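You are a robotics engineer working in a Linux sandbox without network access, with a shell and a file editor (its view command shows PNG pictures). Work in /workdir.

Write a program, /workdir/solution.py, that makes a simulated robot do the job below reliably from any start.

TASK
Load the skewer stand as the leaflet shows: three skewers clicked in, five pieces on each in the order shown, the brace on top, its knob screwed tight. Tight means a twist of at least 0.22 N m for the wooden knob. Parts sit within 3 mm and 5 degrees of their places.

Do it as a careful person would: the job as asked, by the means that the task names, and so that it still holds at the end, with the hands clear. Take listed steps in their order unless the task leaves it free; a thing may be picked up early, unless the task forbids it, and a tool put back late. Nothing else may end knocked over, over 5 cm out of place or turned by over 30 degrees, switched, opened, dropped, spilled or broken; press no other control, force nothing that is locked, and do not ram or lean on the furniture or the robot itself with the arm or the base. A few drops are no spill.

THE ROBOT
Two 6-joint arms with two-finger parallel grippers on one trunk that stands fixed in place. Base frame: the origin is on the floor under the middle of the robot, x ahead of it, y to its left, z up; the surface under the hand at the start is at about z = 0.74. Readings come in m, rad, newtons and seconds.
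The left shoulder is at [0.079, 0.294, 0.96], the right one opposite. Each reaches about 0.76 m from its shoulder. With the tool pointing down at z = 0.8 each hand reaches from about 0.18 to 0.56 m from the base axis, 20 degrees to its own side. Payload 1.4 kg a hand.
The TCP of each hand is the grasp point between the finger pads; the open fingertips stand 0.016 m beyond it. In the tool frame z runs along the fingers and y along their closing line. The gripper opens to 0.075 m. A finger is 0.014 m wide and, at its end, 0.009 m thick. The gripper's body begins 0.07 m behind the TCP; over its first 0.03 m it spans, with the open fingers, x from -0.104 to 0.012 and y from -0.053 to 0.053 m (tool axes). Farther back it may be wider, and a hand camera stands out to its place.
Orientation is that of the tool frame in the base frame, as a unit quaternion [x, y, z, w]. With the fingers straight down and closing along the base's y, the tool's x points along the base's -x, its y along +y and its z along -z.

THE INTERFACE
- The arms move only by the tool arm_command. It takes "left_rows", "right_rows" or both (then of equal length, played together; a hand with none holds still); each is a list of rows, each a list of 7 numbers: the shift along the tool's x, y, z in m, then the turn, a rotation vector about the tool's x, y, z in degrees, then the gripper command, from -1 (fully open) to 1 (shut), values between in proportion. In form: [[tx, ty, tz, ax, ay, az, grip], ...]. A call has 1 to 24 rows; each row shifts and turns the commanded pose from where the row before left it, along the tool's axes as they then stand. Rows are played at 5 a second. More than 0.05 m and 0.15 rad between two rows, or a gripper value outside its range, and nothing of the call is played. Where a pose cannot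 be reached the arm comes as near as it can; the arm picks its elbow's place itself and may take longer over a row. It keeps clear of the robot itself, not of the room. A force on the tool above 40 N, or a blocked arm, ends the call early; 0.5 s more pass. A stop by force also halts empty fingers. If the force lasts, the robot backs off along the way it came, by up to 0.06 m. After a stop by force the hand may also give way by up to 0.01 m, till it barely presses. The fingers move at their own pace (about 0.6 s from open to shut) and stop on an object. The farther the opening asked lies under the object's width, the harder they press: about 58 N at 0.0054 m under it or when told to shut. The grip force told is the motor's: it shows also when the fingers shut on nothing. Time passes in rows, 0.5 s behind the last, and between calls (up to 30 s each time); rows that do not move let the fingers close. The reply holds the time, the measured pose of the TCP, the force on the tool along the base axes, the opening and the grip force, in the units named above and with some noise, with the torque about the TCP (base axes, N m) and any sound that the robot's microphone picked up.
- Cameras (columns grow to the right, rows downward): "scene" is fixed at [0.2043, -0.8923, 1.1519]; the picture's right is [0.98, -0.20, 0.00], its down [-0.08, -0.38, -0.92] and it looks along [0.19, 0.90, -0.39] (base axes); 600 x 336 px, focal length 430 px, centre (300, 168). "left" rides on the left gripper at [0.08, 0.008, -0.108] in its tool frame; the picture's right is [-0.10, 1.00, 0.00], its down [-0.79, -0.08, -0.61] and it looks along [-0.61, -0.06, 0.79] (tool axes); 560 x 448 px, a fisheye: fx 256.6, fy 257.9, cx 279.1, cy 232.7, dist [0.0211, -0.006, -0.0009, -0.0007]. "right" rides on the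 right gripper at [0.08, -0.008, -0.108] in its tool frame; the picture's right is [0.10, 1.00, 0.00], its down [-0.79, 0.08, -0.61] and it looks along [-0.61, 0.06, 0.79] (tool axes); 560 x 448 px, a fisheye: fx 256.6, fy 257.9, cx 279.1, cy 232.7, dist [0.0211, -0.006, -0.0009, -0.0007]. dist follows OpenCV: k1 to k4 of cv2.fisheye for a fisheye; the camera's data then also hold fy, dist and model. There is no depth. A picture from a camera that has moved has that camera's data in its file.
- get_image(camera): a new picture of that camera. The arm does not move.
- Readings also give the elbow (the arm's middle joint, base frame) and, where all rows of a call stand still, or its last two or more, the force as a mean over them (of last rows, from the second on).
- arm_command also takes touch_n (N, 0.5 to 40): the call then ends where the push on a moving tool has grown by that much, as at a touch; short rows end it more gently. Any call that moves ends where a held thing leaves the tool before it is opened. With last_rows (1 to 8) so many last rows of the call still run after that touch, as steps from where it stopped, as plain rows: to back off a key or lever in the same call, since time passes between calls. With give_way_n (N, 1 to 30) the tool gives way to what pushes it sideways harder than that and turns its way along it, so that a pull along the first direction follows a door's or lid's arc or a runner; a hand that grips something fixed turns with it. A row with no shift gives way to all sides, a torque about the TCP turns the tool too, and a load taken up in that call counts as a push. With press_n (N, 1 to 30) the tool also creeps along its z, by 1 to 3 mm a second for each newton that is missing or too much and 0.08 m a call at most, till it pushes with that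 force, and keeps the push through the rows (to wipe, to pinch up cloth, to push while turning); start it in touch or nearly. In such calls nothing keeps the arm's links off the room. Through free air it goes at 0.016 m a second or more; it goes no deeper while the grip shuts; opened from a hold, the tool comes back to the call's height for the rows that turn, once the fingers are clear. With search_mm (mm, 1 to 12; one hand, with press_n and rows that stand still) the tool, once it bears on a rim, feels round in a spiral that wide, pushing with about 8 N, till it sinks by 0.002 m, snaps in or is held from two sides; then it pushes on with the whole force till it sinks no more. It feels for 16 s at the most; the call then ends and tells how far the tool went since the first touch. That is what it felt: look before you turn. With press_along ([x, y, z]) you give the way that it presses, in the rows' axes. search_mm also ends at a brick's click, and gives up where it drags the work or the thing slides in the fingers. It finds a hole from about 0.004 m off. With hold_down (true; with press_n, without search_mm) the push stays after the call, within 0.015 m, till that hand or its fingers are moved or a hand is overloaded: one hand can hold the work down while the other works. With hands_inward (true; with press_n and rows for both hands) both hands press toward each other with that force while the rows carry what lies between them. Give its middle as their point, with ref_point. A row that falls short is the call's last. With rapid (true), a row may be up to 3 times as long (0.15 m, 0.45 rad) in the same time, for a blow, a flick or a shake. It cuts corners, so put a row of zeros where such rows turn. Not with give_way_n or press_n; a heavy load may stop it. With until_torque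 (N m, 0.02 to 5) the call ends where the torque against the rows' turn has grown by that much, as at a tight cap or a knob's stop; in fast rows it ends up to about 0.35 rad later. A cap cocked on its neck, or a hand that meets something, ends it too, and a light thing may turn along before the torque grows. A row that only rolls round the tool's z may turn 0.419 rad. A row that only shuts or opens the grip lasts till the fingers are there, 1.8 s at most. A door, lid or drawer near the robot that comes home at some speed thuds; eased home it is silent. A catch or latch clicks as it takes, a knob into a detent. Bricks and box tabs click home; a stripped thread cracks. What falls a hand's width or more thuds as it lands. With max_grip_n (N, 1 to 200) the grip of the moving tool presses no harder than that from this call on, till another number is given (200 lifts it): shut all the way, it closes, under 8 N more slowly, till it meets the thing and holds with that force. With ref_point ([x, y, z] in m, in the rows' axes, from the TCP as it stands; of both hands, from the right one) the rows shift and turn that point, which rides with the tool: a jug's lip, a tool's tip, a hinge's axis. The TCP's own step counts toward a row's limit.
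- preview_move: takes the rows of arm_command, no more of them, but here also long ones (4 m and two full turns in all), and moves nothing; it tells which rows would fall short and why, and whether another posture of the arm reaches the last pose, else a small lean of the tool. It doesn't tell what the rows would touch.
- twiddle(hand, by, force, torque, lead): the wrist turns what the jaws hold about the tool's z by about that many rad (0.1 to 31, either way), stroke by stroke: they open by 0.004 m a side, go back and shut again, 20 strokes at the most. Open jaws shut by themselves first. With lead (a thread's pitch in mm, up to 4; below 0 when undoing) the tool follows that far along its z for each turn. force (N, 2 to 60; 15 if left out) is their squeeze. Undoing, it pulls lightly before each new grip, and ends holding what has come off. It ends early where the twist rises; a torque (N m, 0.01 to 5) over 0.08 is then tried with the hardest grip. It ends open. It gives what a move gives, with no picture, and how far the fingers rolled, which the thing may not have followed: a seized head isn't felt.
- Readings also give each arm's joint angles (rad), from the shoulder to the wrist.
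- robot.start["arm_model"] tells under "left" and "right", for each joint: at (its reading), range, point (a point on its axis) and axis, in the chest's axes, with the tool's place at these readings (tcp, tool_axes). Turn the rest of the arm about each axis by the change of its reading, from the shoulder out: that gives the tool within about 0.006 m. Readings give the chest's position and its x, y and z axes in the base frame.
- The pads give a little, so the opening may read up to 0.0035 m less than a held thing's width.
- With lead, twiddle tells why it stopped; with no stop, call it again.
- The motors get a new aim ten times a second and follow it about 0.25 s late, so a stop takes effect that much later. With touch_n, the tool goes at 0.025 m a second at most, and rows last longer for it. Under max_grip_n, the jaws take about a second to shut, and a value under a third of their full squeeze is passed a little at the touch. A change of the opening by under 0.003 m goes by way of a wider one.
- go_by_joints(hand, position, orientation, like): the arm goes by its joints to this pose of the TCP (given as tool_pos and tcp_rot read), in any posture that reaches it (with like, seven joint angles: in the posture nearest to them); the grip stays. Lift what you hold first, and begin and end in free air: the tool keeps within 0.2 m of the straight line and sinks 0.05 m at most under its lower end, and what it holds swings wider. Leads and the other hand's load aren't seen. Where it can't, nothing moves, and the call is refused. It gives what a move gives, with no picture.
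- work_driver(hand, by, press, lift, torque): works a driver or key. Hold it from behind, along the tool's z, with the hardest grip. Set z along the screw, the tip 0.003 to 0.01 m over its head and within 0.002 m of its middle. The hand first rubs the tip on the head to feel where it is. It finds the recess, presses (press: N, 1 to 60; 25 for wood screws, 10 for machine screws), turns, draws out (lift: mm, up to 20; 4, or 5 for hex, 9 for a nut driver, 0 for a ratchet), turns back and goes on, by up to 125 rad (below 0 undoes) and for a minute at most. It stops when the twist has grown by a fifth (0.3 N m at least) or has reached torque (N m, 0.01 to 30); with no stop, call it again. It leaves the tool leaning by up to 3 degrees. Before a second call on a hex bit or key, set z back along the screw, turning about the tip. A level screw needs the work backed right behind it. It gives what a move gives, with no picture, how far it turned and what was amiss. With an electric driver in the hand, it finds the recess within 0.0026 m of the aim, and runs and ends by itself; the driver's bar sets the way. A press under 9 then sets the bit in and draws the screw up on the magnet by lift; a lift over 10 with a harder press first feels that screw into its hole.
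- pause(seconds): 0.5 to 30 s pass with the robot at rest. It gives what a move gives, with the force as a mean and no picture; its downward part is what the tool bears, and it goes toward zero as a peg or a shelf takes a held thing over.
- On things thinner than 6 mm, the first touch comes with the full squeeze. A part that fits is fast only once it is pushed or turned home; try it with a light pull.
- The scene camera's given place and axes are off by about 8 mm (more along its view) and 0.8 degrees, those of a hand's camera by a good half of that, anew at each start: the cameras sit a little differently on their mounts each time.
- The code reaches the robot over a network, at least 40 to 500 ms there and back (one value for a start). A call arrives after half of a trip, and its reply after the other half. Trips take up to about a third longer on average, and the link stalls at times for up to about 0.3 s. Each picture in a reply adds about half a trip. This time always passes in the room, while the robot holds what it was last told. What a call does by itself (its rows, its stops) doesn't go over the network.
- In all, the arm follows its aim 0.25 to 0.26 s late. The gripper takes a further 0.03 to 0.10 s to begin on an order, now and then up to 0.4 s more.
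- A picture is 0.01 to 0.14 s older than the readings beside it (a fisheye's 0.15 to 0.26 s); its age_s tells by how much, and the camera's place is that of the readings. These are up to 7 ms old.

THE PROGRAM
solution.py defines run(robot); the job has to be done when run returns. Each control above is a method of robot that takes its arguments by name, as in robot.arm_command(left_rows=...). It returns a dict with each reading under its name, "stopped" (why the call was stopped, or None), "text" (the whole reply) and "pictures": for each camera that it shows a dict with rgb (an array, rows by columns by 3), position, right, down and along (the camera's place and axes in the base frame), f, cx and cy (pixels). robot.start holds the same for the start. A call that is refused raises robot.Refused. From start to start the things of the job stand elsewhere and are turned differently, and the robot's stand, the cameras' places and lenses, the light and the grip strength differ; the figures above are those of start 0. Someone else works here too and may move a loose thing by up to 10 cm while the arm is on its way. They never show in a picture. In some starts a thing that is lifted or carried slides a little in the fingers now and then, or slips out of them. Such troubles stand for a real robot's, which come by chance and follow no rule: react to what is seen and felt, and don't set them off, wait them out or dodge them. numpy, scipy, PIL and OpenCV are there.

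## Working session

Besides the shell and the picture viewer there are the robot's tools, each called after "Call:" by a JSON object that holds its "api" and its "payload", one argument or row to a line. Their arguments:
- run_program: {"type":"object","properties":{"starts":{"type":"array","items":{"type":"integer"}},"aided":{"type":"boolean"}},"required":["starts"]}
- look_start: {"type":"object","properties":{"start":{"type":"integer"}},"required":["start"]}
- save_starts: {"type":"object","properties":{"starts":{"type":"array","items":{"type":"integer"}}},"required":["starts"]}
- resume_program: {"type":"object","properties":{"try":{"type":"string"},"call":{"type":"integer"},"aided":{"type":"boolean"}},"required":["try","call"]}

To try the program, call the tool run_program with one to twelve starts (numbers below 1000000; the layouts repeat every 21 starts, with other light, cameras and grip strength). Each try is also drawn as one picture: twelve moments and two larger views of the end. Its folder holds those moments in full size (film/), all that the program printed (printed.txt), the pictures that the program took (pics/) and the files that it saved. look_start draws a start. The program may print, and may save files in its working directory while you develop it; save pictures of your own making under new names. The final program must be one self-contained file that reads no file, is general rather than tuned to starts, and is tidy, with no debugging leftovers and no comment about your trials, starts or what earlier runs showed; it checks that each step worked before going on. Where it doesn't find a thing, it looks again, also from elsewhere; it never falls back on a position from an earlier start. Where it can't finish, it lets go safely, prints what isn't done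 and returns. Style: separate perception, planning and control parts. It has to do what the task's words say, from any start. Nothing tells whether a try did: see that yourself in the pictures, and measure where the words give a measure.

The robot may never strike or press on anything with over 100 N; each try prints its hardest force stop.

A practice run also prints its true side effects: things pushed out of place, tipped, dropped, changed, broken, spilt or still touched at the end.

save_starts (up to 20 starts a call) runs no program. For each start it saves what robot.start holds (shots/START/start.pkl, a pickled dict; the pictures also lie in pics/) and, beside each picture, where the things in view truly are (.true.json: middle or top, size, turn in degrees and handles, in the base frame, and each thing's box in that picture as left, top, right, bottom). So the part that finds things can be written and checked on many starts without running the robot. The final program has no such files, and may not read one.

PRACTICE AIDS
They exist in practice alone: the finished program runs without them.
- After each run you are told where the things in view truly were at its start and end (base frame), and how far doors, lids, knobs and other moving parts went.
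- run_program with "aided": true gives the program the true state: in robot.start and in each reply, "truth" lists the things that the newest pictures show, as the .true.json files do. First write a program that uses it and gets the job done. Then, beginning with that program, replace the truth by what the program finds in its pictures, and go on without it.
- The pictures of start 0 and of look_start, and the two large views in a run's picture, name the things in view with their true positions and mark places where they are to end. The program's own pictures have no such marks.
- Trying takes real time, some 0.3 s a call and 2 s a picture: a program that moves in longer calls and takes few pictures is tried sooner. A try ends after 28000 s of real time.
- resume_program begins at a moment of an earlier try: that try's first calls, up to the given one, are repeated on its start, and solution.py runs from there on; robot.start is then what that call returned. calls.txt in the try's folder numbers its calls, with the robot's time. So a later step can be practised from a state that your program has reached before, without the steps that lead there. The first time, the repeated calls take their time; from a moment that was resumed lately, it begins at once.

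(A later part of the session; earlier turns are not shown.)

View /workdir/runs/050_start1009/film.png

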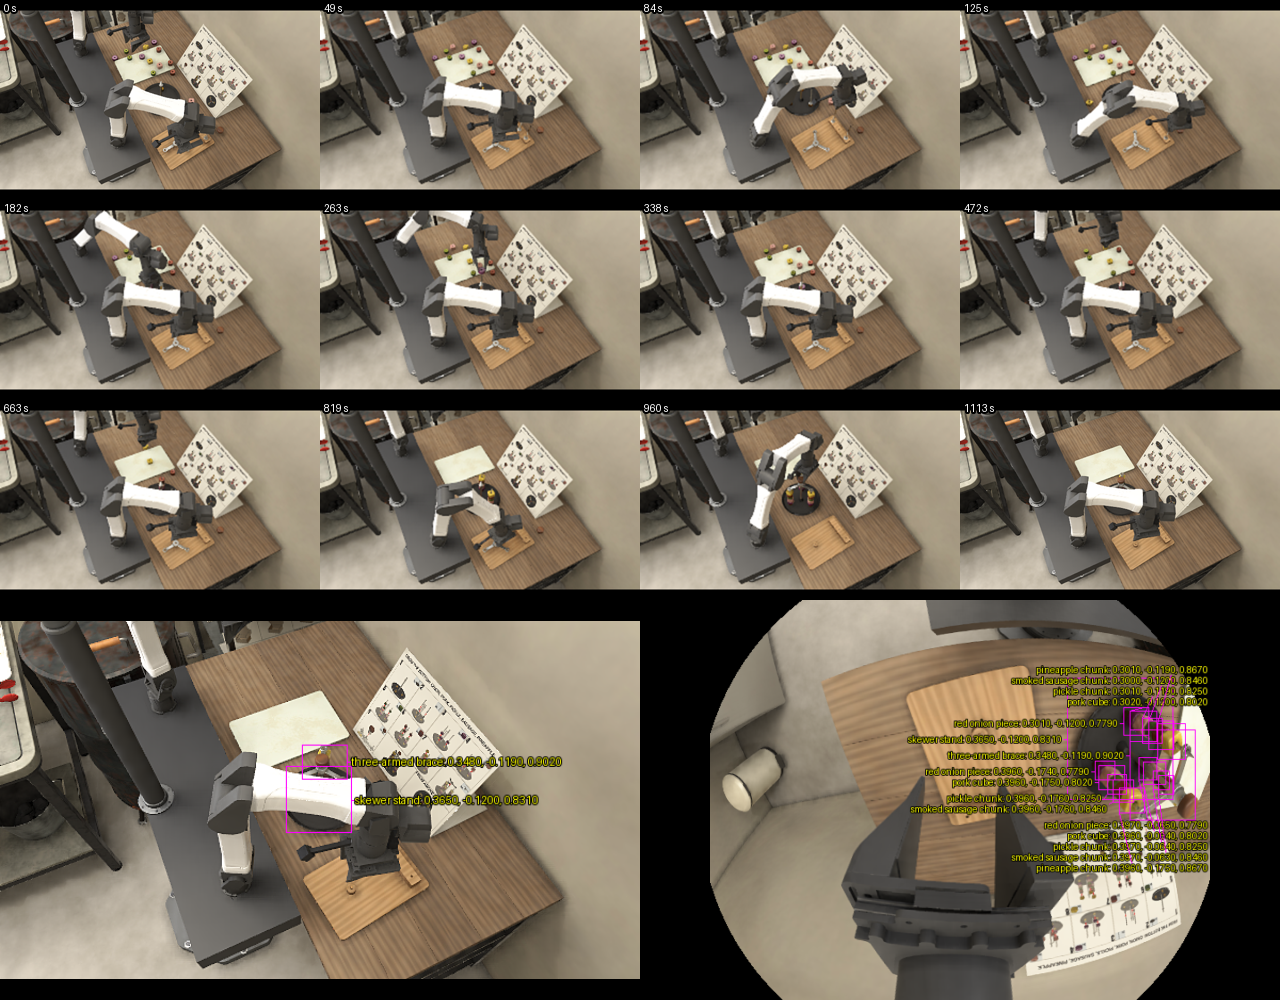

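Call:
{"api": "run_program", "payload": {
  "starts": [1012,1013,1014,1015,1016,1017,1018,1019,1020,1021,1022,1023]
}}

```text
start 1012: the program ran to its end; ended at 1179 s after 546 calls; force stops 0; side effects: none; picture: runs/051_start1012/film.png
truly, at the start (base frame, m): skewer stand middle [0.456, -0.114, 0.831], turned -91.0 degrees; three-armed brace middle [0.389, -0.391, 0.773], turned -94.0 degrees; red onion piece middle [0.522, 0.084, 0.759], turned -129.0 degrees; red onion piece middle [0.67, 0.163, 0.749], turned -50.0 degrees; red onion piece middle [0.354, 0.149, 0.759], turned -78.0 degrees; pork cube middle [0.427, 0.19, 0.763], turned 21.0 degrees; pork cube middle [0.626, 0.057, 0.763], turned 149.0 degrees; pork cube middle [0.618, -0.035, 0.753], turned -10.0 degrees; pickle chunk middle [0.609, 0.297, 0.749], turned 51.0 degrees; pickle chunk middle [0.297, -0.028, 0.749], turned 134.0 degrees; pickle chunk middle [0.411, 0.31, 0.749], turned -41.0 degrees; smoked sausage chunk middle [0.48, 0.203, 0.761], turned 110.0 degrees; smoked sausage chunk middle [0.292, 0.146, 0.751], turned -83.0 degrees; smoked sausage chunk middle [0.342, 0.286, 0.751], turned -18.0 degrees; pineapple chunk middle [0.47, 0.281, 0.75], turned 31.0 degrees; pineapple chunk middle [0.325, 0.2, 0.76], turned -5.0 degrees
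truly, at the end (base frame, m): skewer stand middle [0.456, -0.114, 0.831], turned -91.0 degrees; three-armed brace middle [0.439, -0.113, 0.902], turned -92.0 degrees; red onion piece middle [0.487, -0.171, 0.779], turned -138.0 degrees; red onion piece middle [0.489, -0.059, 0.779], turned -97.0 degrees; red onion piece middle [0.391, -0.112, 0.779], turned -124.0 degrees; pork cube middle [0.391, -0.112, 0.802], turned -77.0 degrees; pork cube middle [0.489, -0.058, 0.802], turned 147.0 degrees; pork cube middle [0.486, -0.17, 0.802], turned -62.0 degrees; pickle chunk middle [0.489, -0.059, 0.825], turned 2.0 degrees; pickle chunk middle [0.486, -0.17, 0.825], turned 111.0 degrees; pickle chunk middle [0.392, -0.112, 0.825], turned -125.0 degrees; smoked sausage chunk middle [0.49, -0.059, 0.846], turned 92.0 degrees; smoked sausage chunk middle [0.487, -0.171, 0.846], turned -100.0 degrees; smoked sausage chunk middle [0.393, -0.112, 0.846], turned -24.0 degrees; pineapple chunk middle [0.393, -0.112, 0.867], turned 44.0 degrees; pineapple chunk middle [0.485, -0.17, 0.867], turned -63.0 degrees
Setback with the onion: it isn't where it was
The stand is loaded and its knob is tight.

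start 1013: the program ran to its end; ended at 1134 s after 574 calls; force stops 0; side effects: none; picture: runs/051_start1013/film.png
truly, at the start (base frame, m): skewer stand middle [0.351, -0.114, 0.831], turned -91.0 degrees; three-armed brace middle [0.312, -0.355, 0.773], turned -103.0 degrees; red onion piece middle [0.316, 0.085, 0.759], turned -91.0 degrees; red onion piece middle [0.377, 0.191, 0.759], turned -176.0 degrees; red onion piece middle [0.322, 0.214, 0.759], turned 71.0 degrees; pork cube middle [0.433, 0.302, 0.753], turned 133.0 degrees; pork cube middle [0.593, 0.157, 0.753], turned -154.0 degrees; pork cube middle [0.345, 0.287, 0.753], turned -137.0 degrees; pickle chunk middle [0.606, 0.221, 0.749], turned -155.0 degrees; pickle chunk middle [0.518, -0.061, 0.749], turned -20.0 degrees; pickle chunk middle [0.284, 0.299, 0.749], turned 160.0 degrees; smoked sausage chunk middle [0.568, 0.279, 0.751], turned 171.0 degrees; smoked sausage chunk middle [0.231, 0.272, 0.756], turned -92.0 degrees; smoked sausage chunk middle [0.527, 0.031, 0.757], turned -143.0 degrees; pineapple chunk middle [0.459, 0.221, 0.76], turned -133.0 degrees; pineapple chunk middle [0.197, 0.2, 0.75], turned -43.0 degrees
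truly, at the end (base frame, m): skewer stand middle [0.351, -0.114, 0.831], turned -91.0 degrees; three-armed brace middle [0.335, -0.114, 0.902], turned -90.0 degrees; red onion piece middle [0.381, -0.169, 0.779], turned -159.0 degrees; red onion piece middle [0.384, -0.058, 0.779], turned 122.0 degrees; red onion piece middle [0.285, -0.113, 0.779], turned 98.0 degrees; pork cube middle [0.287, -0.112, 0.802], turned -1.0 degrees; pork cube middle [0.382, -0.059, 0.802], turned 91.0 degrees; pork cube middle [0.381, -0.169, 0.802], turned -152.0 degrees; pickle chunk middle [0.384, -0.059, 0.825], turned 167.0 degrees; pickle chunk middle [0.381, -0.17, 0.825], turned -46.0 degrees; pickle chunk middle [0.287, -0.113, 0.825], turned 24.0 degrees; smoked sausage chunk middle [0.286, -0.113, 0.846], turned 97.0 degrees; smoked sausage chunk middle [0.384, -0.059, 0.846], turned -64.0 degrees; smoked sausage chunk middle [0.381, -0.17, 0.846], turned -158.0 degrees; pineapple chunk middle [0.286, -0.112, 0.867], turned -152.0 degrees; pineapple chunk middle [0.381, -0.17, 0.867], turned -107.0 degrees
Setback with the sausage: it lies otherwise than it seemed
The stand is loaded and its knob is tight.

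start 1014: the program ran to its end; ended at 1076 s after 553 calls; force stops 0; side effects: none; picture: runs/051_start1014/film.png
truly, at the start (base frame, m): skewer stand middle [0.415, -0.12, 0.831], turned -90.0 degrees; three-armed brace middle [0.333, -0.378, 0.773], turned -92.0 degrees; red onion piece middle [0.366, 0.085, 0.759], turned -91.0 degrees; red onion piece middle [0.656, 0.132, 0.749], turned -78.0 degrees; red onion piece middle [0.31, 0.294, 0.749], turned 93.0 degrees; pork cube middle [0.379, 0.247, 0.763], turned -65.0 degrees; pork cube middle [0.578, 0.071, 0.763], turned 146.0 degrees; pork cube middle [0.639, 0.203, 0.753], turned 40.0 degrees; pickle chunk middle [0.479, 0.119, 0.759], turned -18.0 degrees; pickle chunk middle [0.574, -0.014, 0.749], turned 22.0 degrees; pickle chunk middle [0.548, 0.218, 0.759], turned -2.0 degrees; smoked sausage chunk middle [0.467, 0.272, 0.751], turned 139.0 degrees; smoked sausage chunk middle [0.455, 0.021, 0.751], turned 71.0 degrees; smoked sausage chunk middle [0.508, 0.029, 0.751], turned -68.0 degrees; pineapple chunk middle [0.541, 0.292, 0.75], turned -72.0 degrees; pineapple chunk middle [0.58, 0.165, 0.76], turned 27.0 degrees
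truly, at the end (base frame, m): skewer stand middle [0.415, -0.12, 0.831], turned -90.0 degrees; three-armed brace middle [0.399, -0.12, 0.902], turned -90.0 degrees; red onion piece middle [0.447, -0.175, 0.779], turned -162.0 degrees; red onion piece middle [0.447, -0.064, 0.779], turned -176.0 degrees; red onion piece middle [0.35, -0.12, 0.779], turned 19.0 degrees; pork cube middle [0.446, -0.176, 0.802], turned -63.0 degrees; pork cube middle [0.35, -0.119, 0.802], turned 151.0 degrees; pork cube middle [0.447, -0.063, 0.802], turned 4.0 degrees; pickle chunk middle [0.446, -0.176, 0.825], turned -34.0 degrees; pickle chunk middle [0.448, -0.065, 0.825], turned 3.0 degrees; pickle chunk middle [0.35, -0.119, 0.825], turned -63.0 degrees; smoked sausage chunk middle [0.351, -0.119, 0.846], turned 149.0 degrees; smoked sausage chunk middle [0.447, -0.064, 0.846], turned 57.0 degrees; smoked sausage chunk middle [0.448, -0.176, 0.846], turned -128.0 degrees; pineapple chunk middle [0.351, -0.119, 0.867], turned -61.0 degrees; pineapple chunk middle [0.447, -0.066, 0.867], turned -44.0 degrees
The stand is loaded and its knob is tight.

start 1015: the program ran to its end; ended at 1102 s after 547 calls; force stops 0; side effects: none; picture: runs/051_start1015/film.png
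truly, at the start (base frame, m): skewer stand middle [0.421, -0.121, 0.831], turned -90.0 degrees; three-armed brace middle [0.418, -0.525, 0.751], turned -10.0 degrees; red onion piece middle [0.247, 0.058, 0.749], turned 78.0 degrees; red onion piece middle [0.566, 0.167, 0.759], turned -105.0 degrees; red onion piece middle [0.535, 0.289, 0.749], turned -139.0 degrees; pork cube middle [0.473, 0.102, 0.763], turned -150.0 degrees; pork cube middle [0.573, 0.072, 0.763], turned -86.0 degrees; pork cube middle [0.504, 0.226, 0.763], turned -179.0 degrees; pickle chunk middle [0.516, 0.03, 0.754], turned 50.0 degrees; pickle chunk middle [0.245, 0.288, 0.749], turned 129.0 degrees; pickle chunk middle [0.344, 0.276, 0.749], turned 39.0 degrees; smoked sausage chunk middle [0.563, -0.159, 0.751], turned 86.0 degrees; smoked sausage chunk middle [0.301, 0.186, 0.761], turned 87.0 degrees; smoked sausage chunk middle [0.656, 0.13, 0.751], turned 11.0 degrees; pineapple chunk middle [0.451, 0.304, 0.75], turned -44.0 degrees; pineapple chunk middle [0.577, 0.003, 0.75], turned 44.0 degrees
truly, at the end (base frame, m): skewer stand middle [0.366, -0.082, 0.831], turned -90.0 degrees; three-armed brace middle [0.374, -0.068, 0.902], turned 150.0 degrees; red onion piece middle [0.398, -0.138, 0.779], turned -28.0 degrees; red onion piece middle [0.302, -0.082, 0.779], turned -101.0 degrees; red onion piece middle [0.397, -0.027, 0.779], turned -113.0 degrees; pork cube middle [0.399, -0.138, 0.802], turned -148.0 degrees; pork cube middle [0.398, -0.027, 0.802], turned 179.0 degrees; pork cube middle [0.301, -0.082, 0.802], turned 167.0 degrees; pickle chunk middle [0.398, -0.138, 0.825], turned -2.0 degrees; pickle chunk middle [0.398, -0.027, 0.825], turned 179.0 degrees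; pickle chunk middle [0.301, -0.082, 0.825], turned 38.0 degrees; smoked sausage chunk middle [0.397, -0.137, 0.846], turned 96.0 degrees; smoked sausage chunk middle [0.301, -0.082, 0.846], turned 51.0 degrees; smoked sausage chunk middle [0.396, -0.026, 0.846], turned 8.0 degrees; pineapple chunk middle [0.301, -0.082, 0.867], turned -151.0 degrees; pineapple chunk middle [0.397, -0.138, 0.867], turned -1.0 degrees
Setback with the sausage: it isn't to be seen
The stand is loaded and its knob is tight.

start 1016: the program ran to its end; ended at 1038 s after 604 calls; force stops 0; side effects: none; picture: runs/051_start1016/film.png
truly, at the start (base frame, m): skewer stand middle [0.415, -0.12, 0.831], turned -90.0 degrees; three-armed brace middle [0.391, -0.486, 0.757], turned 3.0 degrees; red onion piece middle [0.627, 0.195, 0.749], turned -19.0 degrees; red onion piece middle [0.573, -0.056, 0.749], turned 137.0 degrees; red onion piece middle [0.304, 0.149, 0.759], turned -78.0 degrees; pork cube middle [0.37, 0.207, 0.763], turned -139.0 degrees; pork cube middle [0.578, 0.275, 0.753], turned 25.0 degrees; pork cube middle [0.54, 0.024, 0.753], turned -58.0 degrees; pickle chunk middle [0.451, 0.269, 0.754], turned 113.0 degrees; pickle chunk middle [0.429, 0.152, 0.759], turned -85.0 degrees; pickle chunk middle [0.38, 0.278, 0.749], turned 140.0 degrees; smoked sausage chunk middle [0.462, 0.053, 0.761], turned -78.0 degrees; smoked sausage chunk middle [0.308, 0.294, 0.751], turned -43.0 degrees; smoked sausage chunk middle [0.6, 0.134, 0.758], turned 148.0 degrees; pineapple chunk middle [0.299, 0.234, 0.76], turned -38.0 degrees; pineapple chunk middle [0.304, 0.085, 0.76], turned -101.0 degrees
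truly, at the end (base frame, m): skewer stand middle [0.415, -0.12, 0.831], turned -90.0 degrees; three-armed brace middle [0.423, -0.134, 0.902], turned 31.0 degrees; red onion piece middle [0.351, -0.119, 0.779], turned -34.0 degrees; red onion piece middle [0.446, -0.176, 0.779], turned 110.0 degrees; red onion piece middle [0.447, -0.064, 0.779], turned -99.0 degrees; pork cube middle [0.446, -0.176, 0.802], turned -147.0 degrees; pork cube middle [0.448, -0.064, 0.802], turned 60.0 degrees; pork cube middle [0.352, -0.121, 0.802], turned -29.0 degrees; pickle chunk middle [0.447, -0.064, 0.825], turned 70.0 degrees; pickle chunk middle [0.447, -0.175, 0.825], turned -101.0 degrees; pickle chunk middle [0.351, -0.12, 0.825], turned 133.0 degrees; smoked sausage chunk middle [0.447, -0.175, 0.846], turned -83.0 degrees; smoked sausage chunk middle [0.351, -0.12, 0.846], turned -61.0 degrees; smoked sausage chunk middle [0.447, -0.063, 0.846], turned 113.0 degrees; pineapple chunk middle [0.447, -0.064, 0.867], turned -136.0 degrees; pineapple chunk middle [0.447, -0.175, 0.867], turned -164.0 degrees
Setback with the pickle: it slipped out of the jaws
Setback with the sausage: it lies otherwise than it seemed
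Setback with the sausage: it lies otherwise than it seemed
Setback with the sausage: it lies otherwise than it seemed
The stand is loaded and its knob is tight.

start 1017: the program ran to its end; ended at 600 s after 377 calls; force stops 0; side effects: pickle chunk is still touched; picture: runs/051_start1017/film.png
truly, at the start (base frame, m): skewer stand middle [0.465, -0.07, 0.831], turned -90.0 degrees; three-armed brace middle [0.419, -0.378, 0.773], turned -80.0 degrees; red onion piece middle [0.47, 0.363, 0.749], turned -130.0 degrees; red onion piece middle [0.632, 0.327, 0.749], turned 4.0 degrees; red onion piece middle [0.354, 0.199, 0.759], turned -78.0 degrees; pork cube middle [0.512, 0.27, 0.763], turned 69.0 degrees; pork cube middle [0.679, 0.258, 0.753], turned 150.0 degrees; pork cube middle [0.625, -0.014, 0.753], turned -56.0 degrees; pickle chunk middle [0.387, 0.336, 0.749], turned -121.0 degrees; pickle chunk middle [0.567, 0.255, 0.759], turned 26.0 degrees; pickle chunk middle [0.311, 0.282, 0.756], turned -12.0 degrees; smoked sausage chunk middle [0.487, 0.195, 0.761], turned -140.0 degrees; smoked sausage chunk middle [0.417, 0.264, 0.761], turned -82.0 degrees; smoked sausage chunk middle [0.32, 0.351, 0.751], turned 57.0 degrees; pineapple chunk middle [0.548, 0.334, 0.75], turned 108.0 degrees; pineapple chunk middle [0.609, 0.136, 0.76], turned 106.0 degrees
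truly, at the end (base frame, m): skewer stand middle [0.465, -0.07, 0.831], turned -90.0 degrees; three-armed brace middle [0.419, -0.378, 0.773], turned -80.0 degrees; red onion piece middle [0.401, -0.07, 0.779], turned -153.0 degrees; red onion piece middle [0.498, -0.015, 0.779], turned -98.0 degrees; red onion piece middle [0.497, -0.124, 0.779], turned -109.0 degrees; pork cube middle [0.4, -0.071, 0.802], turned 59.0 degrees; pork cube middle [0.498, -0.015, 0.802], turned 138.0 degrees; pork cube middle [0.497, -0.124, 0.802], turned -86.0 degrees; pickle chunk middle [0.401, -0.069, 0.825], turned 161.0 degrees; pickle chunk middle [0.497, -0.015, 0.825], turned 22.0 degrees; pickle chunk middle [0.309, 0.257, 0.773], turned -49.0 degrees; smoked sausage chunk middle [0.487, 0.195, 0.761], turned -140.0 degrees; smoked sausage chunk middle [0.417, 0.264, 0.761], turned -82.0 degrees; smoked sausage chunk middle [0.32, 0.351, 0.751], turned 57.0 degrees; pineapple chunk middle [0.548, 0.334, 0.75], turned 108.0 degrees; pineapple chunk middle [0.609, 0.136, 0.76], turned 106.0 degrees
Setback with the pickle: the jaws don't get round it
Setback with the pickle: the jaws missed it
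Setback with the pickle: it isn't where it was
Setback with the pickle: it isn't to be seen
Setback with the pickle: out of reach
Setback with the pickle: out of reach
Setback with the pickle: out of reach
Setback with the pickle: out of reach
Setback with the pickle: out of reach
Setback with the pickle: out of reach
Setback with the pickle: out of reach
Setback with the pickle: out of reach
Setback with the pickle: out of reach
Setback with the pickle: out of reach
Setback with the pickle: out of reach
Setback with the pickle: out of reach
Setback with the pickle: out of reach
Setback with the pickle: out of reach
Setback with the pickle: out of reach
Setback with the pickle: out of reach
Setback with the pickle: out of reach
Setback with the pickle: out of reach
Setback with the pickle: out of reach
Setback with the pickle: out of reach
Setback with the pickle: out of reach
Setback with the pickle: out of reach
Setback with the pickle: out of reach
Setback with the pickle: out of reach
Giving up: no headway with the pickle
Not done: 1 x pickle, 3 x sausage, 3 x pineapple, 1 x brace, 1 x knob, tightening the knob

start 1018: the program ran to its end; ended at 963 s after 563 calls; force stops 0; side effects: none; picture: runs/051_start1018/film.png
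truly, at the start (base frame, m): skewer stand middle [0.415, -0.12, 0.831], turned -90.0 degrees; three-armed brace middle [0.357, -0.509, 0.753], turned -180.0 degrees; red onion piece middle [0.435, 0.084, 0.759], turned 97.0 degrees; red onion piece middle [0.296, 0.273, 0.749], turned 13.0 degrees; red onion piece middle [0.546, 0.272, 0.754], turned -10.0 degrees; pork cube middle [0.612, 0.197, 0.753], turned 15.0 degrees; pork cube middle [0.494, 0.22, 0.763], turned 105.0 degrees; pork cube middle [0.572, -0.062, 0.753], turned 171.0 degrees; pickle chunk middle [0.546, 0.159, 0.759], turned -132.0 degrees; pickle chunk middle [0.41, 0.214, 0.759], turned -20.0 degrees; pickle chunk middle [0.522, 0.084, 0.759], turned -106.0 degrees; smoked sausage chunk middle [0.482, 0.278, 0.751], turned 32.0 degrees; smoked sausage chunk middle [0.349, 0.289, 0.751], turned 0.0 degrees; smoked sausage chunk middle [0.602, 0.304, 0.751], turned 179.0 degrees; pineapple chunk middle [0.409, 0.271, 0.755], turned -13.0 degrees; pineapple chunk middle [0.458, 0.025, 0.75], turned -79.0 degrees
truly, at the end (base frame, m): skewer stand middle [0.415, -0.12, 0.831], turned -90.0 degrees; three-armed brace middle [0.4, -0.12, 0.902], turned -90.0 degrees; red onion piece middle [0.351, -0.119, 0.779], turned 56.0 degrees; red onion piece middle [0.447, -0.175, 0.779], turned -36.0 degrees; red onion piece middle [0.446, -0.064, 0.779], turned -55.0 degrees; pork cube middle [0.448, -0.065, 0.802], turned -31.0 degrees; pork cube middle [0.352, -0.119, 0.802], turned 60.0 degrees; pork cube middle [0.446, -0.176, 0.802], turned -149.0 degrees; pickle chunk middle [0.448, -0.065, 0.825], turned -146.0 degrees; pickle chunk middle [0.351, -0.12, 0.825], turned -41.0 degrees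; pickle chunk middle [0.446, -0.175, 0.825], turned -116.0 degrees; smoked sausage chunk middle [0.448, -0.065, 0.846], turned 69.0 degrees; smoked sausage chunk middle [0.352, -0.12, 0.846], turned 4.0 degrees; smoked sausage chunk middle [0.447, -0.174, 0.846], turned 145.0 degrees; pineapple chunk middle [0.351, -0.12, 0.867], turned -150.0 degrees; pineapple chunk middle [0.448, -0.065, 0.867], turned -45.0 degrees
Setback with the sausage: it isn't where it was
Setback with the sausage: it isn't to be seen
The stand is loaded and its knob is tight.

start 1019: the program ran to its end; ended at 928 s after 542 calls; force stops 0; side effects: none; picture: runs/051_start1019/film.png
truly, at the start (base frame, m): skewer stand middle [0.415, -0.12, 0.831], turned -90.0 degrees; three-armed brace middle [0.355, -0.412, 0.773], turned -86.0 degrees; red onion piece middle [0.327, 0.206, 0.759], turned -94.0 degrees; red onion piece middle [0.34, 0.297, 0.749], turned 28.0 degrees; red onion piece middle [0.487, 0.071, 0.759], turned -157.0 degrees; pork cube middle [0.555, 0.311, 0.753], turned -125.0 degrees; pork cube middle [0.51, 0.215, 0.763], turned -104.0 degrees; pork cube middle [0.557, -0.106, 0.753], turned 75.0 degrees; pickle chunk middle [0.243, 0.277, 0.749], turned -87.0 degrees; pickle chunk middle [0.426, 0.294, 0.749], turned -68.0 degrees; pickle chunk middle [0.558, 0.023, 0.755], turned 1.0 degrees; smoked sausage chunk middle [0.569, 0.155, 0.761], turned -128.0 degrees; smoked sausage chunk middle [0.435, 0.155, 0.761], turned -111.0 degrees; smoked sausage chunk middle [0.642, 0.197, 0.751], turned -21.0 degrees; pineapple chunk middle [0.245, 0.115, 0.75], turned 74.0 degrees; pineapple chunk middle [0.304, 0.085, 0.76], turned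 -101.0 degrees
truly, at the end (base frame, m): skewer stand middle [0.415, -0.12, 0.831], turned -90.0 degrees; three-armed brace middle [0.399, -0.119, 0.902], turned -90.0 degrees; red onion piece middle [0.446, -0.175, 0.779], turned -131.0 degrees; red onion piece middle [0.447, -0.064, 0.779], turned -51.0 degrees; red onion piece middle [0.35, -0.119, 0.779], turned 175.0 degrees; pork cube middle [0.448, -0.064, 0.802], turned -136.0 degrees; pork cube middle [0.351, -0.119, 0.802], turned -106.0 degrees; pork cube middle [0.448, -0.175, 0.802], turned 32.0 degrees; pickle chunk middle [0.446, -0.064, 0.825], turned 21.0 degrees; pickle chunk middle [0.351, -0.119, 0.825], turned -139.0 degrees; pickle chunk middle [0.446, -0.175, 0.825], turned -169.0 degrees; smoked sausage chunk middle [0.351, -0.119, 0.846], turned 170.0 degrees; smoked sausage chunk middle [0.447, -0.175, 0.846], turned -125.0 degrees; smoked sausage chunk middle [0.447, -0.065, 0.846], turned -58.0 degrees; pineapple chunk middle [0.351, -0.121, 0.867], turned -136.0 degrees; pineapple chunk middle [0.447, -0.176, 0.867], turned -164.0 degrees
Setback with the onion: it isn't where it was
Setback with the sausage: it lies otherwise than it seemed
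The stand is loaded and its knob is tight.

start 1020: the program ran to its end; ended at 1051 s after 569 calls; force stops 0; side effects: none; picture: runs/051_start1020/film.png
truly, at the start (base frame, m): skewer stand middle [0.415, -0.12, 0.831], turned -90.0 degrees; three-armed brace middle [0.364, -0.38, 0.773], turned -90.0 degrees; red onion piece middle [0.243, 0.08, 0.749], turned 83.0 degrees; red onion piece middle [0.655, 0.222, 0.749], turned -149.0 degrees; red onion piece middle [0.322, 0.248, 0.759], turned -54.0 degrees; pork cube middle [0.474, 0.229, 0.763], turned -165.0 degrees; pork cube middle [0.484, 0.023, 0.753], turned -59.0 degrees; pork cube middle [0.558, -0.073, 0.753], turned 33.0 degrees; pickle chunk middle [0.54, 0.232, 0.759], turned -20.0 degrees; pickle chunk middle [0.64, 0.158, 0.749], turned 139.0 degrees; pickle chunk middle [0.494, 0.137, 0.759], turned 103.0 degrees; smoked sausage chunk middle [0.552, 0.083, 0.761], turned -6.0 degrees; smoked sausage chunk middle [0.248, 0.179, 0.751], turned 179.0 degrees; smoked sausage chunk middle [0.59, 0.289, 0.751], turned 104.0 degrees; pineapple chunk middle [0.367, 0.15, 0.76], turned -81.0 degrees; pineapple chunk middle [0.456, 0.313, 0.75], turned 104.0 degrees
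truly, at the end (base frame, m): skewer stand middle [0.415, -0.12, 0.831], turned -90.0 degrees; three-armed brace middle [0.398, -0.119, 0.902], turned -90.0 degrees; red onion piece middle [0.446, -0.175, 0.779], turned 7.0 degrees; red onion piece middle [0.448, -0.064, 0.779], turned 162.0 degrees; red onion piece middle [0.351, -0.12, 0.779], turned -34.0 degrees; pork cube middle [0.446, -0.063, 0.802], turned 150.0 degrees; pork cube middle [0.446, -0.175, 0.802], turned -135.0 degrees; pork cube middle [0.352, -0.12, 0.802], turned 34.0 degrees; pickle chunk middle [0.352, -0.12, 0.825], turned -84.0 degrees; pickle chunk middle [0.446, -0.064, 0.825], turned 111.0 degrees; pickle chunk middle [0.446, -0.176, 0.825], turned 91.0 degrees; smoked sausage chunk middle [0.351, -0.119, 0.846], turned -56.0 degrees; smoked sausage chunk middle [0.447, -0.174, 0.846], turned 127.0 degrees; smoked sausage chunk middle [0.447, -0.065, 0.846], turned 17.0 degrees; pineapple chunk middle [0.446, -0.176, 0.867], turned -74.0 degrees; pineapple chunk middle [0.448, -0.064, 0.867], turned 43.0 degrees
Setback with the pineapple: it isn't where it was
The stand is loaded and its knob is tight.

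start 1021: the program ran to its end; ended at 1131 s after 614 calls; force stops 0; side effects: none; picture: runs/051_start1021/film.png
truly, at the start (base frame, m): skewer stand middle [0.365, -0.12, 0.831], turned -90.0 degrees; three-armed brace middle [0.307, -0.516, 0.753], turned -16.0 degrees; red onion piece middle [0.417, 0.28, 0.749], turned 132.0 degrees; red onion piece middle [0.498, 0.298, 0.749], turned -90.0 degrees; red onion piece middle [0.254, 0.149, 0.759], turned -78.0 degrees; pork cube middle [0.561, 0.262, 0.753], turned 130.0 degrees; pork cube middle [0.526, -0.068, 0.753], turned 154.0 degrees; pork cube middle [0.217, -0.023, 0.753], turned 171.0 degrees; pickle chunk middle [0.201, 0.245, 0.749], turned 21.0 degrees; pickle chunk middle [0.569, 0.192, 0.749], turned 89.0 degrees; pickle chunk middle [0.338, 0.269, 0.754], turned -146.0 degrees; smoked sausage chunk middle [0.246, 0.3, 0.751], turned -113.0 degrees; smoked sausage chunk middle [0.52, 0.177, 0.761], turned 164.0 degrees; smoked sausage chunk middle [0.428, 0.026, 0.751], turned 105.0 degrees; pineapple chunk middle [0.488, 0.123, 0.76], turned -141.0 degrees; pineapple chunk middle [0.261, 0.206, 0.76], turned -94.0 degrees
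truly, at the end (base frame, m): skewer stand middle [0.365, -0.12, 0.831], turned -90.0 degrees; three-armed brace middle [0.373, -0.134, 0.902], turned 31.0 degrees; red onion piece middle [0.302, -0.12, 0.779], turned -168.0 degrees; red onion piece middle [0.397, -0.064, 0.779], turned 176.0 degrees; red onion piece middle [0.396, -0.175, 0.779], turned -170.0 degrees; pork cube middle [0.302, -0.119, 0.802], turned 78.0 degrees; pork cube middle [0.396, -0.065, 0.802], turned 135.0 degrees; pork cube middle [0.397, -0.175, 0.802], turned 86.0 degrees; pickle chunk middle [0.301, -0.121, 0.825], turned -121.0 degrees; pickle chunk middle [0.398, -0.065, 0.825], turned 52.0 degrees; pickle chunk middle [0.397, -0.175, 0.825], turned 86.0 degrees; smoked sausage chunk middle [0.398, -0.065, 0.846], turned -71.0 degrees; smoked sausage chunk middle [0.301, -0.12, 0.846], turned 118.0 degrees; smoked sausage chunk middle [0.396, -0.176, 0.846], turned 43.0 degrees; pineapple chunk middle [0.301, -0.119, 0.867], turned -151.0 degrees; pineapple chunk middle [0.396, -0.065, 0.867], turned -150.0 degrees
Setback with the pickle: it lies otherwise than it seemed
Setback with the pickle: it lies otherwise than it seemed
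Setback with the pickle: the jaws don't get round it
The stand is loaded and its knob is tight.

start 1022: the program ran to its end; ended at 1066 s after 629 calls; force stops 0; side effects: none; picture: runs/051_start1022/film.png
truly, at the start (base frame, m): skewer stand middle [0.427, -0.112, 0.831], turned -90.0 degrees; three-armed brace middle [0.376, -0.421, 0.773], turned -84.0 degrees; red onion piece middle [0.296, 0.292, 0.749], turned 52.0 degrees; red onion piece middle [0.637, 0.266, 0.749], turned -24.0 degrees; red onion piece middle [0.416, 0.298, 0.749], turned 90.0 degrees; pork cube middle [0.431, 0.11, 0.763], turned 3.0 degrees; pork cube middle [0.551, 0.074, 0.763], turned -158.0 degrees; pork cube middle [0.243, 0.024, 0.753], turned 5.0 degrees; pickle chunk middle [0.431, 0.226, 0.759], turned -129.0 degrees; pickle chunk middle [0.501, 0.302, 0.749], turned 96.0 degrees; pickle chunk middle [0.368, 0.233, 0.759], turned 52.0 degrees; smoked sausage chunk middle [0.615, 0.182, 0.751], turned -56.0 degrees; smoked sausage chunk middle [0.644, 0.124, 0.751], turned -99.0 degrees; smoked sausage chunk middle [0.566, -0.03, 0.751], turned 99.0 degrees; pineapple chunk middle [0.478, 0.057, 0.76], turned 92.0 degrees; pineapple chunk middle [0.351, 0.307, 0.75], turned -83.0 degrees
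truly, at the end (base frame, m): skewer stand middle [0.427, -0.112, 0.831], turned -90.0 degrees; three-armed brace middle [0.41, -0.113, 0.902], turned -89.0 degrees; red onion piece middle [0.458, -0.167, 0.779], turned 14.0 degrees; red onion piece middle [0.363, -0.112, 0.779], turned -58.0 degrees; red onion piece middle [0.458, -0.057, 0.779], turned 52.0 degrees; pork cube middle [0.46, -0.166, 0.802], turned 31.0 degrees; pork cube middle [0.459, -0.056, 0.802], turned 136.0 degrees; pork cube middle [0.362, -0.112, 0.802], turned 134.0 degrees; pickle chunk middle [0.458, -0.057, 0.825], turned -166.0 degrees; pickle chunk middle [0.363, -0.112, 0.825], turned 24.0 degrees; pickle chunk middle [0.459, -0.166, 0.825], turned 23.0 degrees; smoked sausage chunk middle [0.362, -0.113, 0.846], turned -109.0 degrees; smoked sausage chunk middle [0.459, -0.057, 0.846], turned -114.0 degrees; smoked sausage chunk middle [0.459, -0.169, 0.846], turned 54.0 degrees; pineapple chunk middle [0.458, -0.167, 0.867], turned 104.0 degrees; pineapple chunk middle [0.363, -0.111, 0.867], turned -60.0 degrees
Setback with the brace: it slipped out of the jaws
Setback with the brace: it slipped out of the jaws
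Setback with the knob: it lies otherwise than it seemed
Setback with the knob: it isn't where it was
Setback with the knob: it isn't to be seen
Setback with the knob: it isn't to be seen
Setback with the knob: it isn't to be seen
Setback with the knob: it isn't to be seen
Giving up: no knob is to be had
Not done: 1 x knob, tightening the knob

start 1023: the program ran to its end; ended at 942 s after 537 calls; force stops 0; side effects: none; picture: runs/051_start1023/film.png
truly, at the start (base frame, m): skewer stand middle [0.415, -0.12, 0.831], turned -90.0 degrees; three-armed brace middle [0.362, -0.565, 0.75], turned -9.0 degrees; red onion piece middle [0.451, 0.027, 0.749], turned 142.0 degrees; red onion piece middle [0.444, 0.184, 0.759], turned 172.0 degrees; red onion piece middle [0.3, 0.306, 0.749], turned -120.0 degrees; pork cube middle [0.412, 0.281, 0.755], turned -23.0 degrees; pork cube middle [0.565, -0.182, 0.753], turned -126.0 degrees; pork cube middle [0.653, 0.137, 0.753], turned -9.0 degrees; pickle chunk middle [0.631, 0.238, 0.749], turned 51.0 degrees; pickle chunk middle [0.53, 0.224, 0.759], turned 93.0 degrees; pickle chunk middle [0.573, 0.05, 0.759], turned -150.0 degrees; smoked sausage chunk middle [0.572, -0.129, 0.751], turned -179.0 degrees; smoked sausage chunk middle [0.512, 0.028, 0.756], turned 101.0 degrees; smoked sausage chunk middle [0.326, 0.246, 0.761], turned -125.0 degrees; pineapple chunk middle [0.249, 0.202, 0.75], turned -60.0 degrees; pineapple chunk middle [0.511, 0.311, 0.75], turned 57.0 degrees
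truly, at the end (base frame, m): skewer stand middle [0.415, -0.12, 0.831], turned -90.0 degrees; three-armed brace middle [0.423, -0.134, 0.902], turned 31.0 degrees; red onion piece middle [0.447, -0.064, 0.779], turned -175.0 degrees; red onion piece middle [0.447, -0.175, 0.779], turned 143.0 degrees; red onion piece middle [0.351, -0.12, 0.779], turned -87.0 degrees; pork cube middle [0.447, -0.064, 0.802], turned -124.0 degrees; pork cube middle [0.447, -0.175, 0.802], turned 137.0 degrees; pork cube middle [0.351, -0.12, 0.802], turned -47.0 degrees; pickle chunk middle [0.446, -0.066, 0.825], turned 12.0 degrees; pickle chunk middle [0.351, -0.12, 0.825], turned 23.0 degrees; pickle chunk middle [0.446, -0.175, 0.825], turned 176.0 degrees; smoked sausage chunk middle [0.447, -0.066, 0.846], turned 169.0 degrees; smoked sausage chunk middle [0.447, -0.176, 0.846], turned 46.0 degrees; smoked sausage chunk middle [0.35, -0.121, 0.846], turned -157.0 degrees; pineapple chunk middle [0.446, -0.175, 0.867], turned -163.0 degrees; pineapple chunk middle [0.35, -0.119, 0.867], turned 30.0 degrees
Setback with the pork: it lies otherwise than it seemed
Setback with the pork: it lies otherwise than it seemed
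The stand is loaded and its knob is tight.
```

```bash
cd /workdir; wc -l dev/m*.py; cat dev/build.sh; cat runs/051_start1017/calls.txt | tail -120 | cut -c1-200
```

```text
   141 dev/m1_geom.py
   105 dev/m2_kin.py
   332 dev/m3_view.py
   928 dev/m4_things.py
   465 dev/m5_plan.py
   224 dev/m6_arm.py
   479 dev/m7_job.py
     9 dev/mkcache.py
  2683 total
#!/bin/bash
# build.sh dev [extra dev files...]: modules + recorder + extras -> solution.py;  build.sh: the final program
cd /workdir/dev
if [ $# -gt 0 ]; then shift; cat m[0-9]*.py rec.py "$@" > ../solution.py; else cat m[0-9]*.py | grep -v '#DEV$' > ../solution.py; fi
python -m py_compile ../solution.py && wc -l ../solution.py
258 412.1 s arm_command
259 413.9 s arm_command
260 413.9 s get_image
261 415.0 s arm_command
262 416.0 s arm_command
263 416.9 s arm_command
264 418.4 s arm_command
265 419.3 s arm_command
266 420.3 s arm_command
267 421.2 s arm_command
268 422.6 s arm_command
269 423.6 s arm_command
270 424.5 s arm_command
271 426.2 s arm_command
272 426.2 s get_image
273 428.1 s arm_command
274 430.2 s arm_command
275 432.3 s arm_command
276 432.4 s get_image
277 434.3 s arm_command
278 435.2 s arm_command
279 436.2 s arm_command
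280 438.1 s arm_command
281 438.1 s get_image
282 439.2 s arm_command
283 440.1 s arm_command
284 441.1 s arm_command
285 442.4 s arm_command
286 443.3 s arm_command
287 444.3 s arm_command
288 445.3 s arm_command
289 448.0 s arm_command
290 449.2 s arm_command
291 451.0 s arm_command
292 453.0 s arm_command
293 465.7 s arm_command
294 468.8 s arm_command
295 472.6 s arm_command
296 472.7 s get_image
297 476.8 s arm_command
298 476.9 s get_image
299 478.9 s arm_command
300 478.9 s get_image
301 480.8 s arm_command
302 480.8 s get_image
303 482.9 s arm_command
304 482.9 s get_image
305 484.8 s arm_command
306 484.8 s get_image
307 486.7 s arm_command
308 486.7 s get_image
309 489.8 s arm_command
310 491.2 s arm_command
311 491.2 s get_image
312 493.1 s arm_command
313 493.1 s get_image
314 495.4 s arm_command
315 495.4 s get_image
316 497.7 s arm_command
317 497.7 s get_image
318 499.8 s arm_command
319 499.8 s get_image
320 502.5 s arm_command
321 502.5 s get_image
322 515.3 s arm_command
323 518.4 s arm_command
324 518.5 s get_image
325 520.5 s arm_command
326 521.4 s arm_command
327 523.4 s arm_command
328 523.4 s get_image
329 525.0 s arm_command
330 526.2 s arm_command
331 527.0 s arm_command
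332 527.8 s arm_command
333 528.5 s arm_command
334 529.3 s arm_command
335 530.0 s arm_command
336 530.8 s arm_command
337 533.2 s arm_command
338 534.0 s arm_command
339 534.7 s arm_command
340 535.5 s arm_command
341 536.2 s arm_command
342 537.0 s arm_command
343 537.8 s arm_command
344 540.7 s arm_command
345 541.4 s arm_command
346 542.2 s arm_command
347 543.0 s arm_command
348 543.7 s arm_command
349 544.5 s arm_command
350 545.3 s arm_command
351 547.3 s arm_command
352 549.9 s arm_command
353 551.6 s arm_command
354 553.8 s arm_command
355 556.5 s arm_command
356 558.4 s arm_command
357 561.0 s arm_command
358 562.7 s arm_command
359 565.8 s arm_command
360 567.5 s arm_command
361 569.9 s arm_command
362 571.8 s arm_command
363 574.7 s arm_command
364 577.0 s arm_command
365 578.7 s arm_command
366 580.8 s arm_command
367 583.4 s arm_command
368 585.2 s arm_command
369 587.5 s arm_command
370 589.3 s arm_command
371 590.9 s arm_command
372 592.9 s arm_command
373 593.8 s arm_command
374 595.5 s arm_command
375 596.5 s arm_command
376 599.0 s arm_command
377 600.1 s arm_command
```

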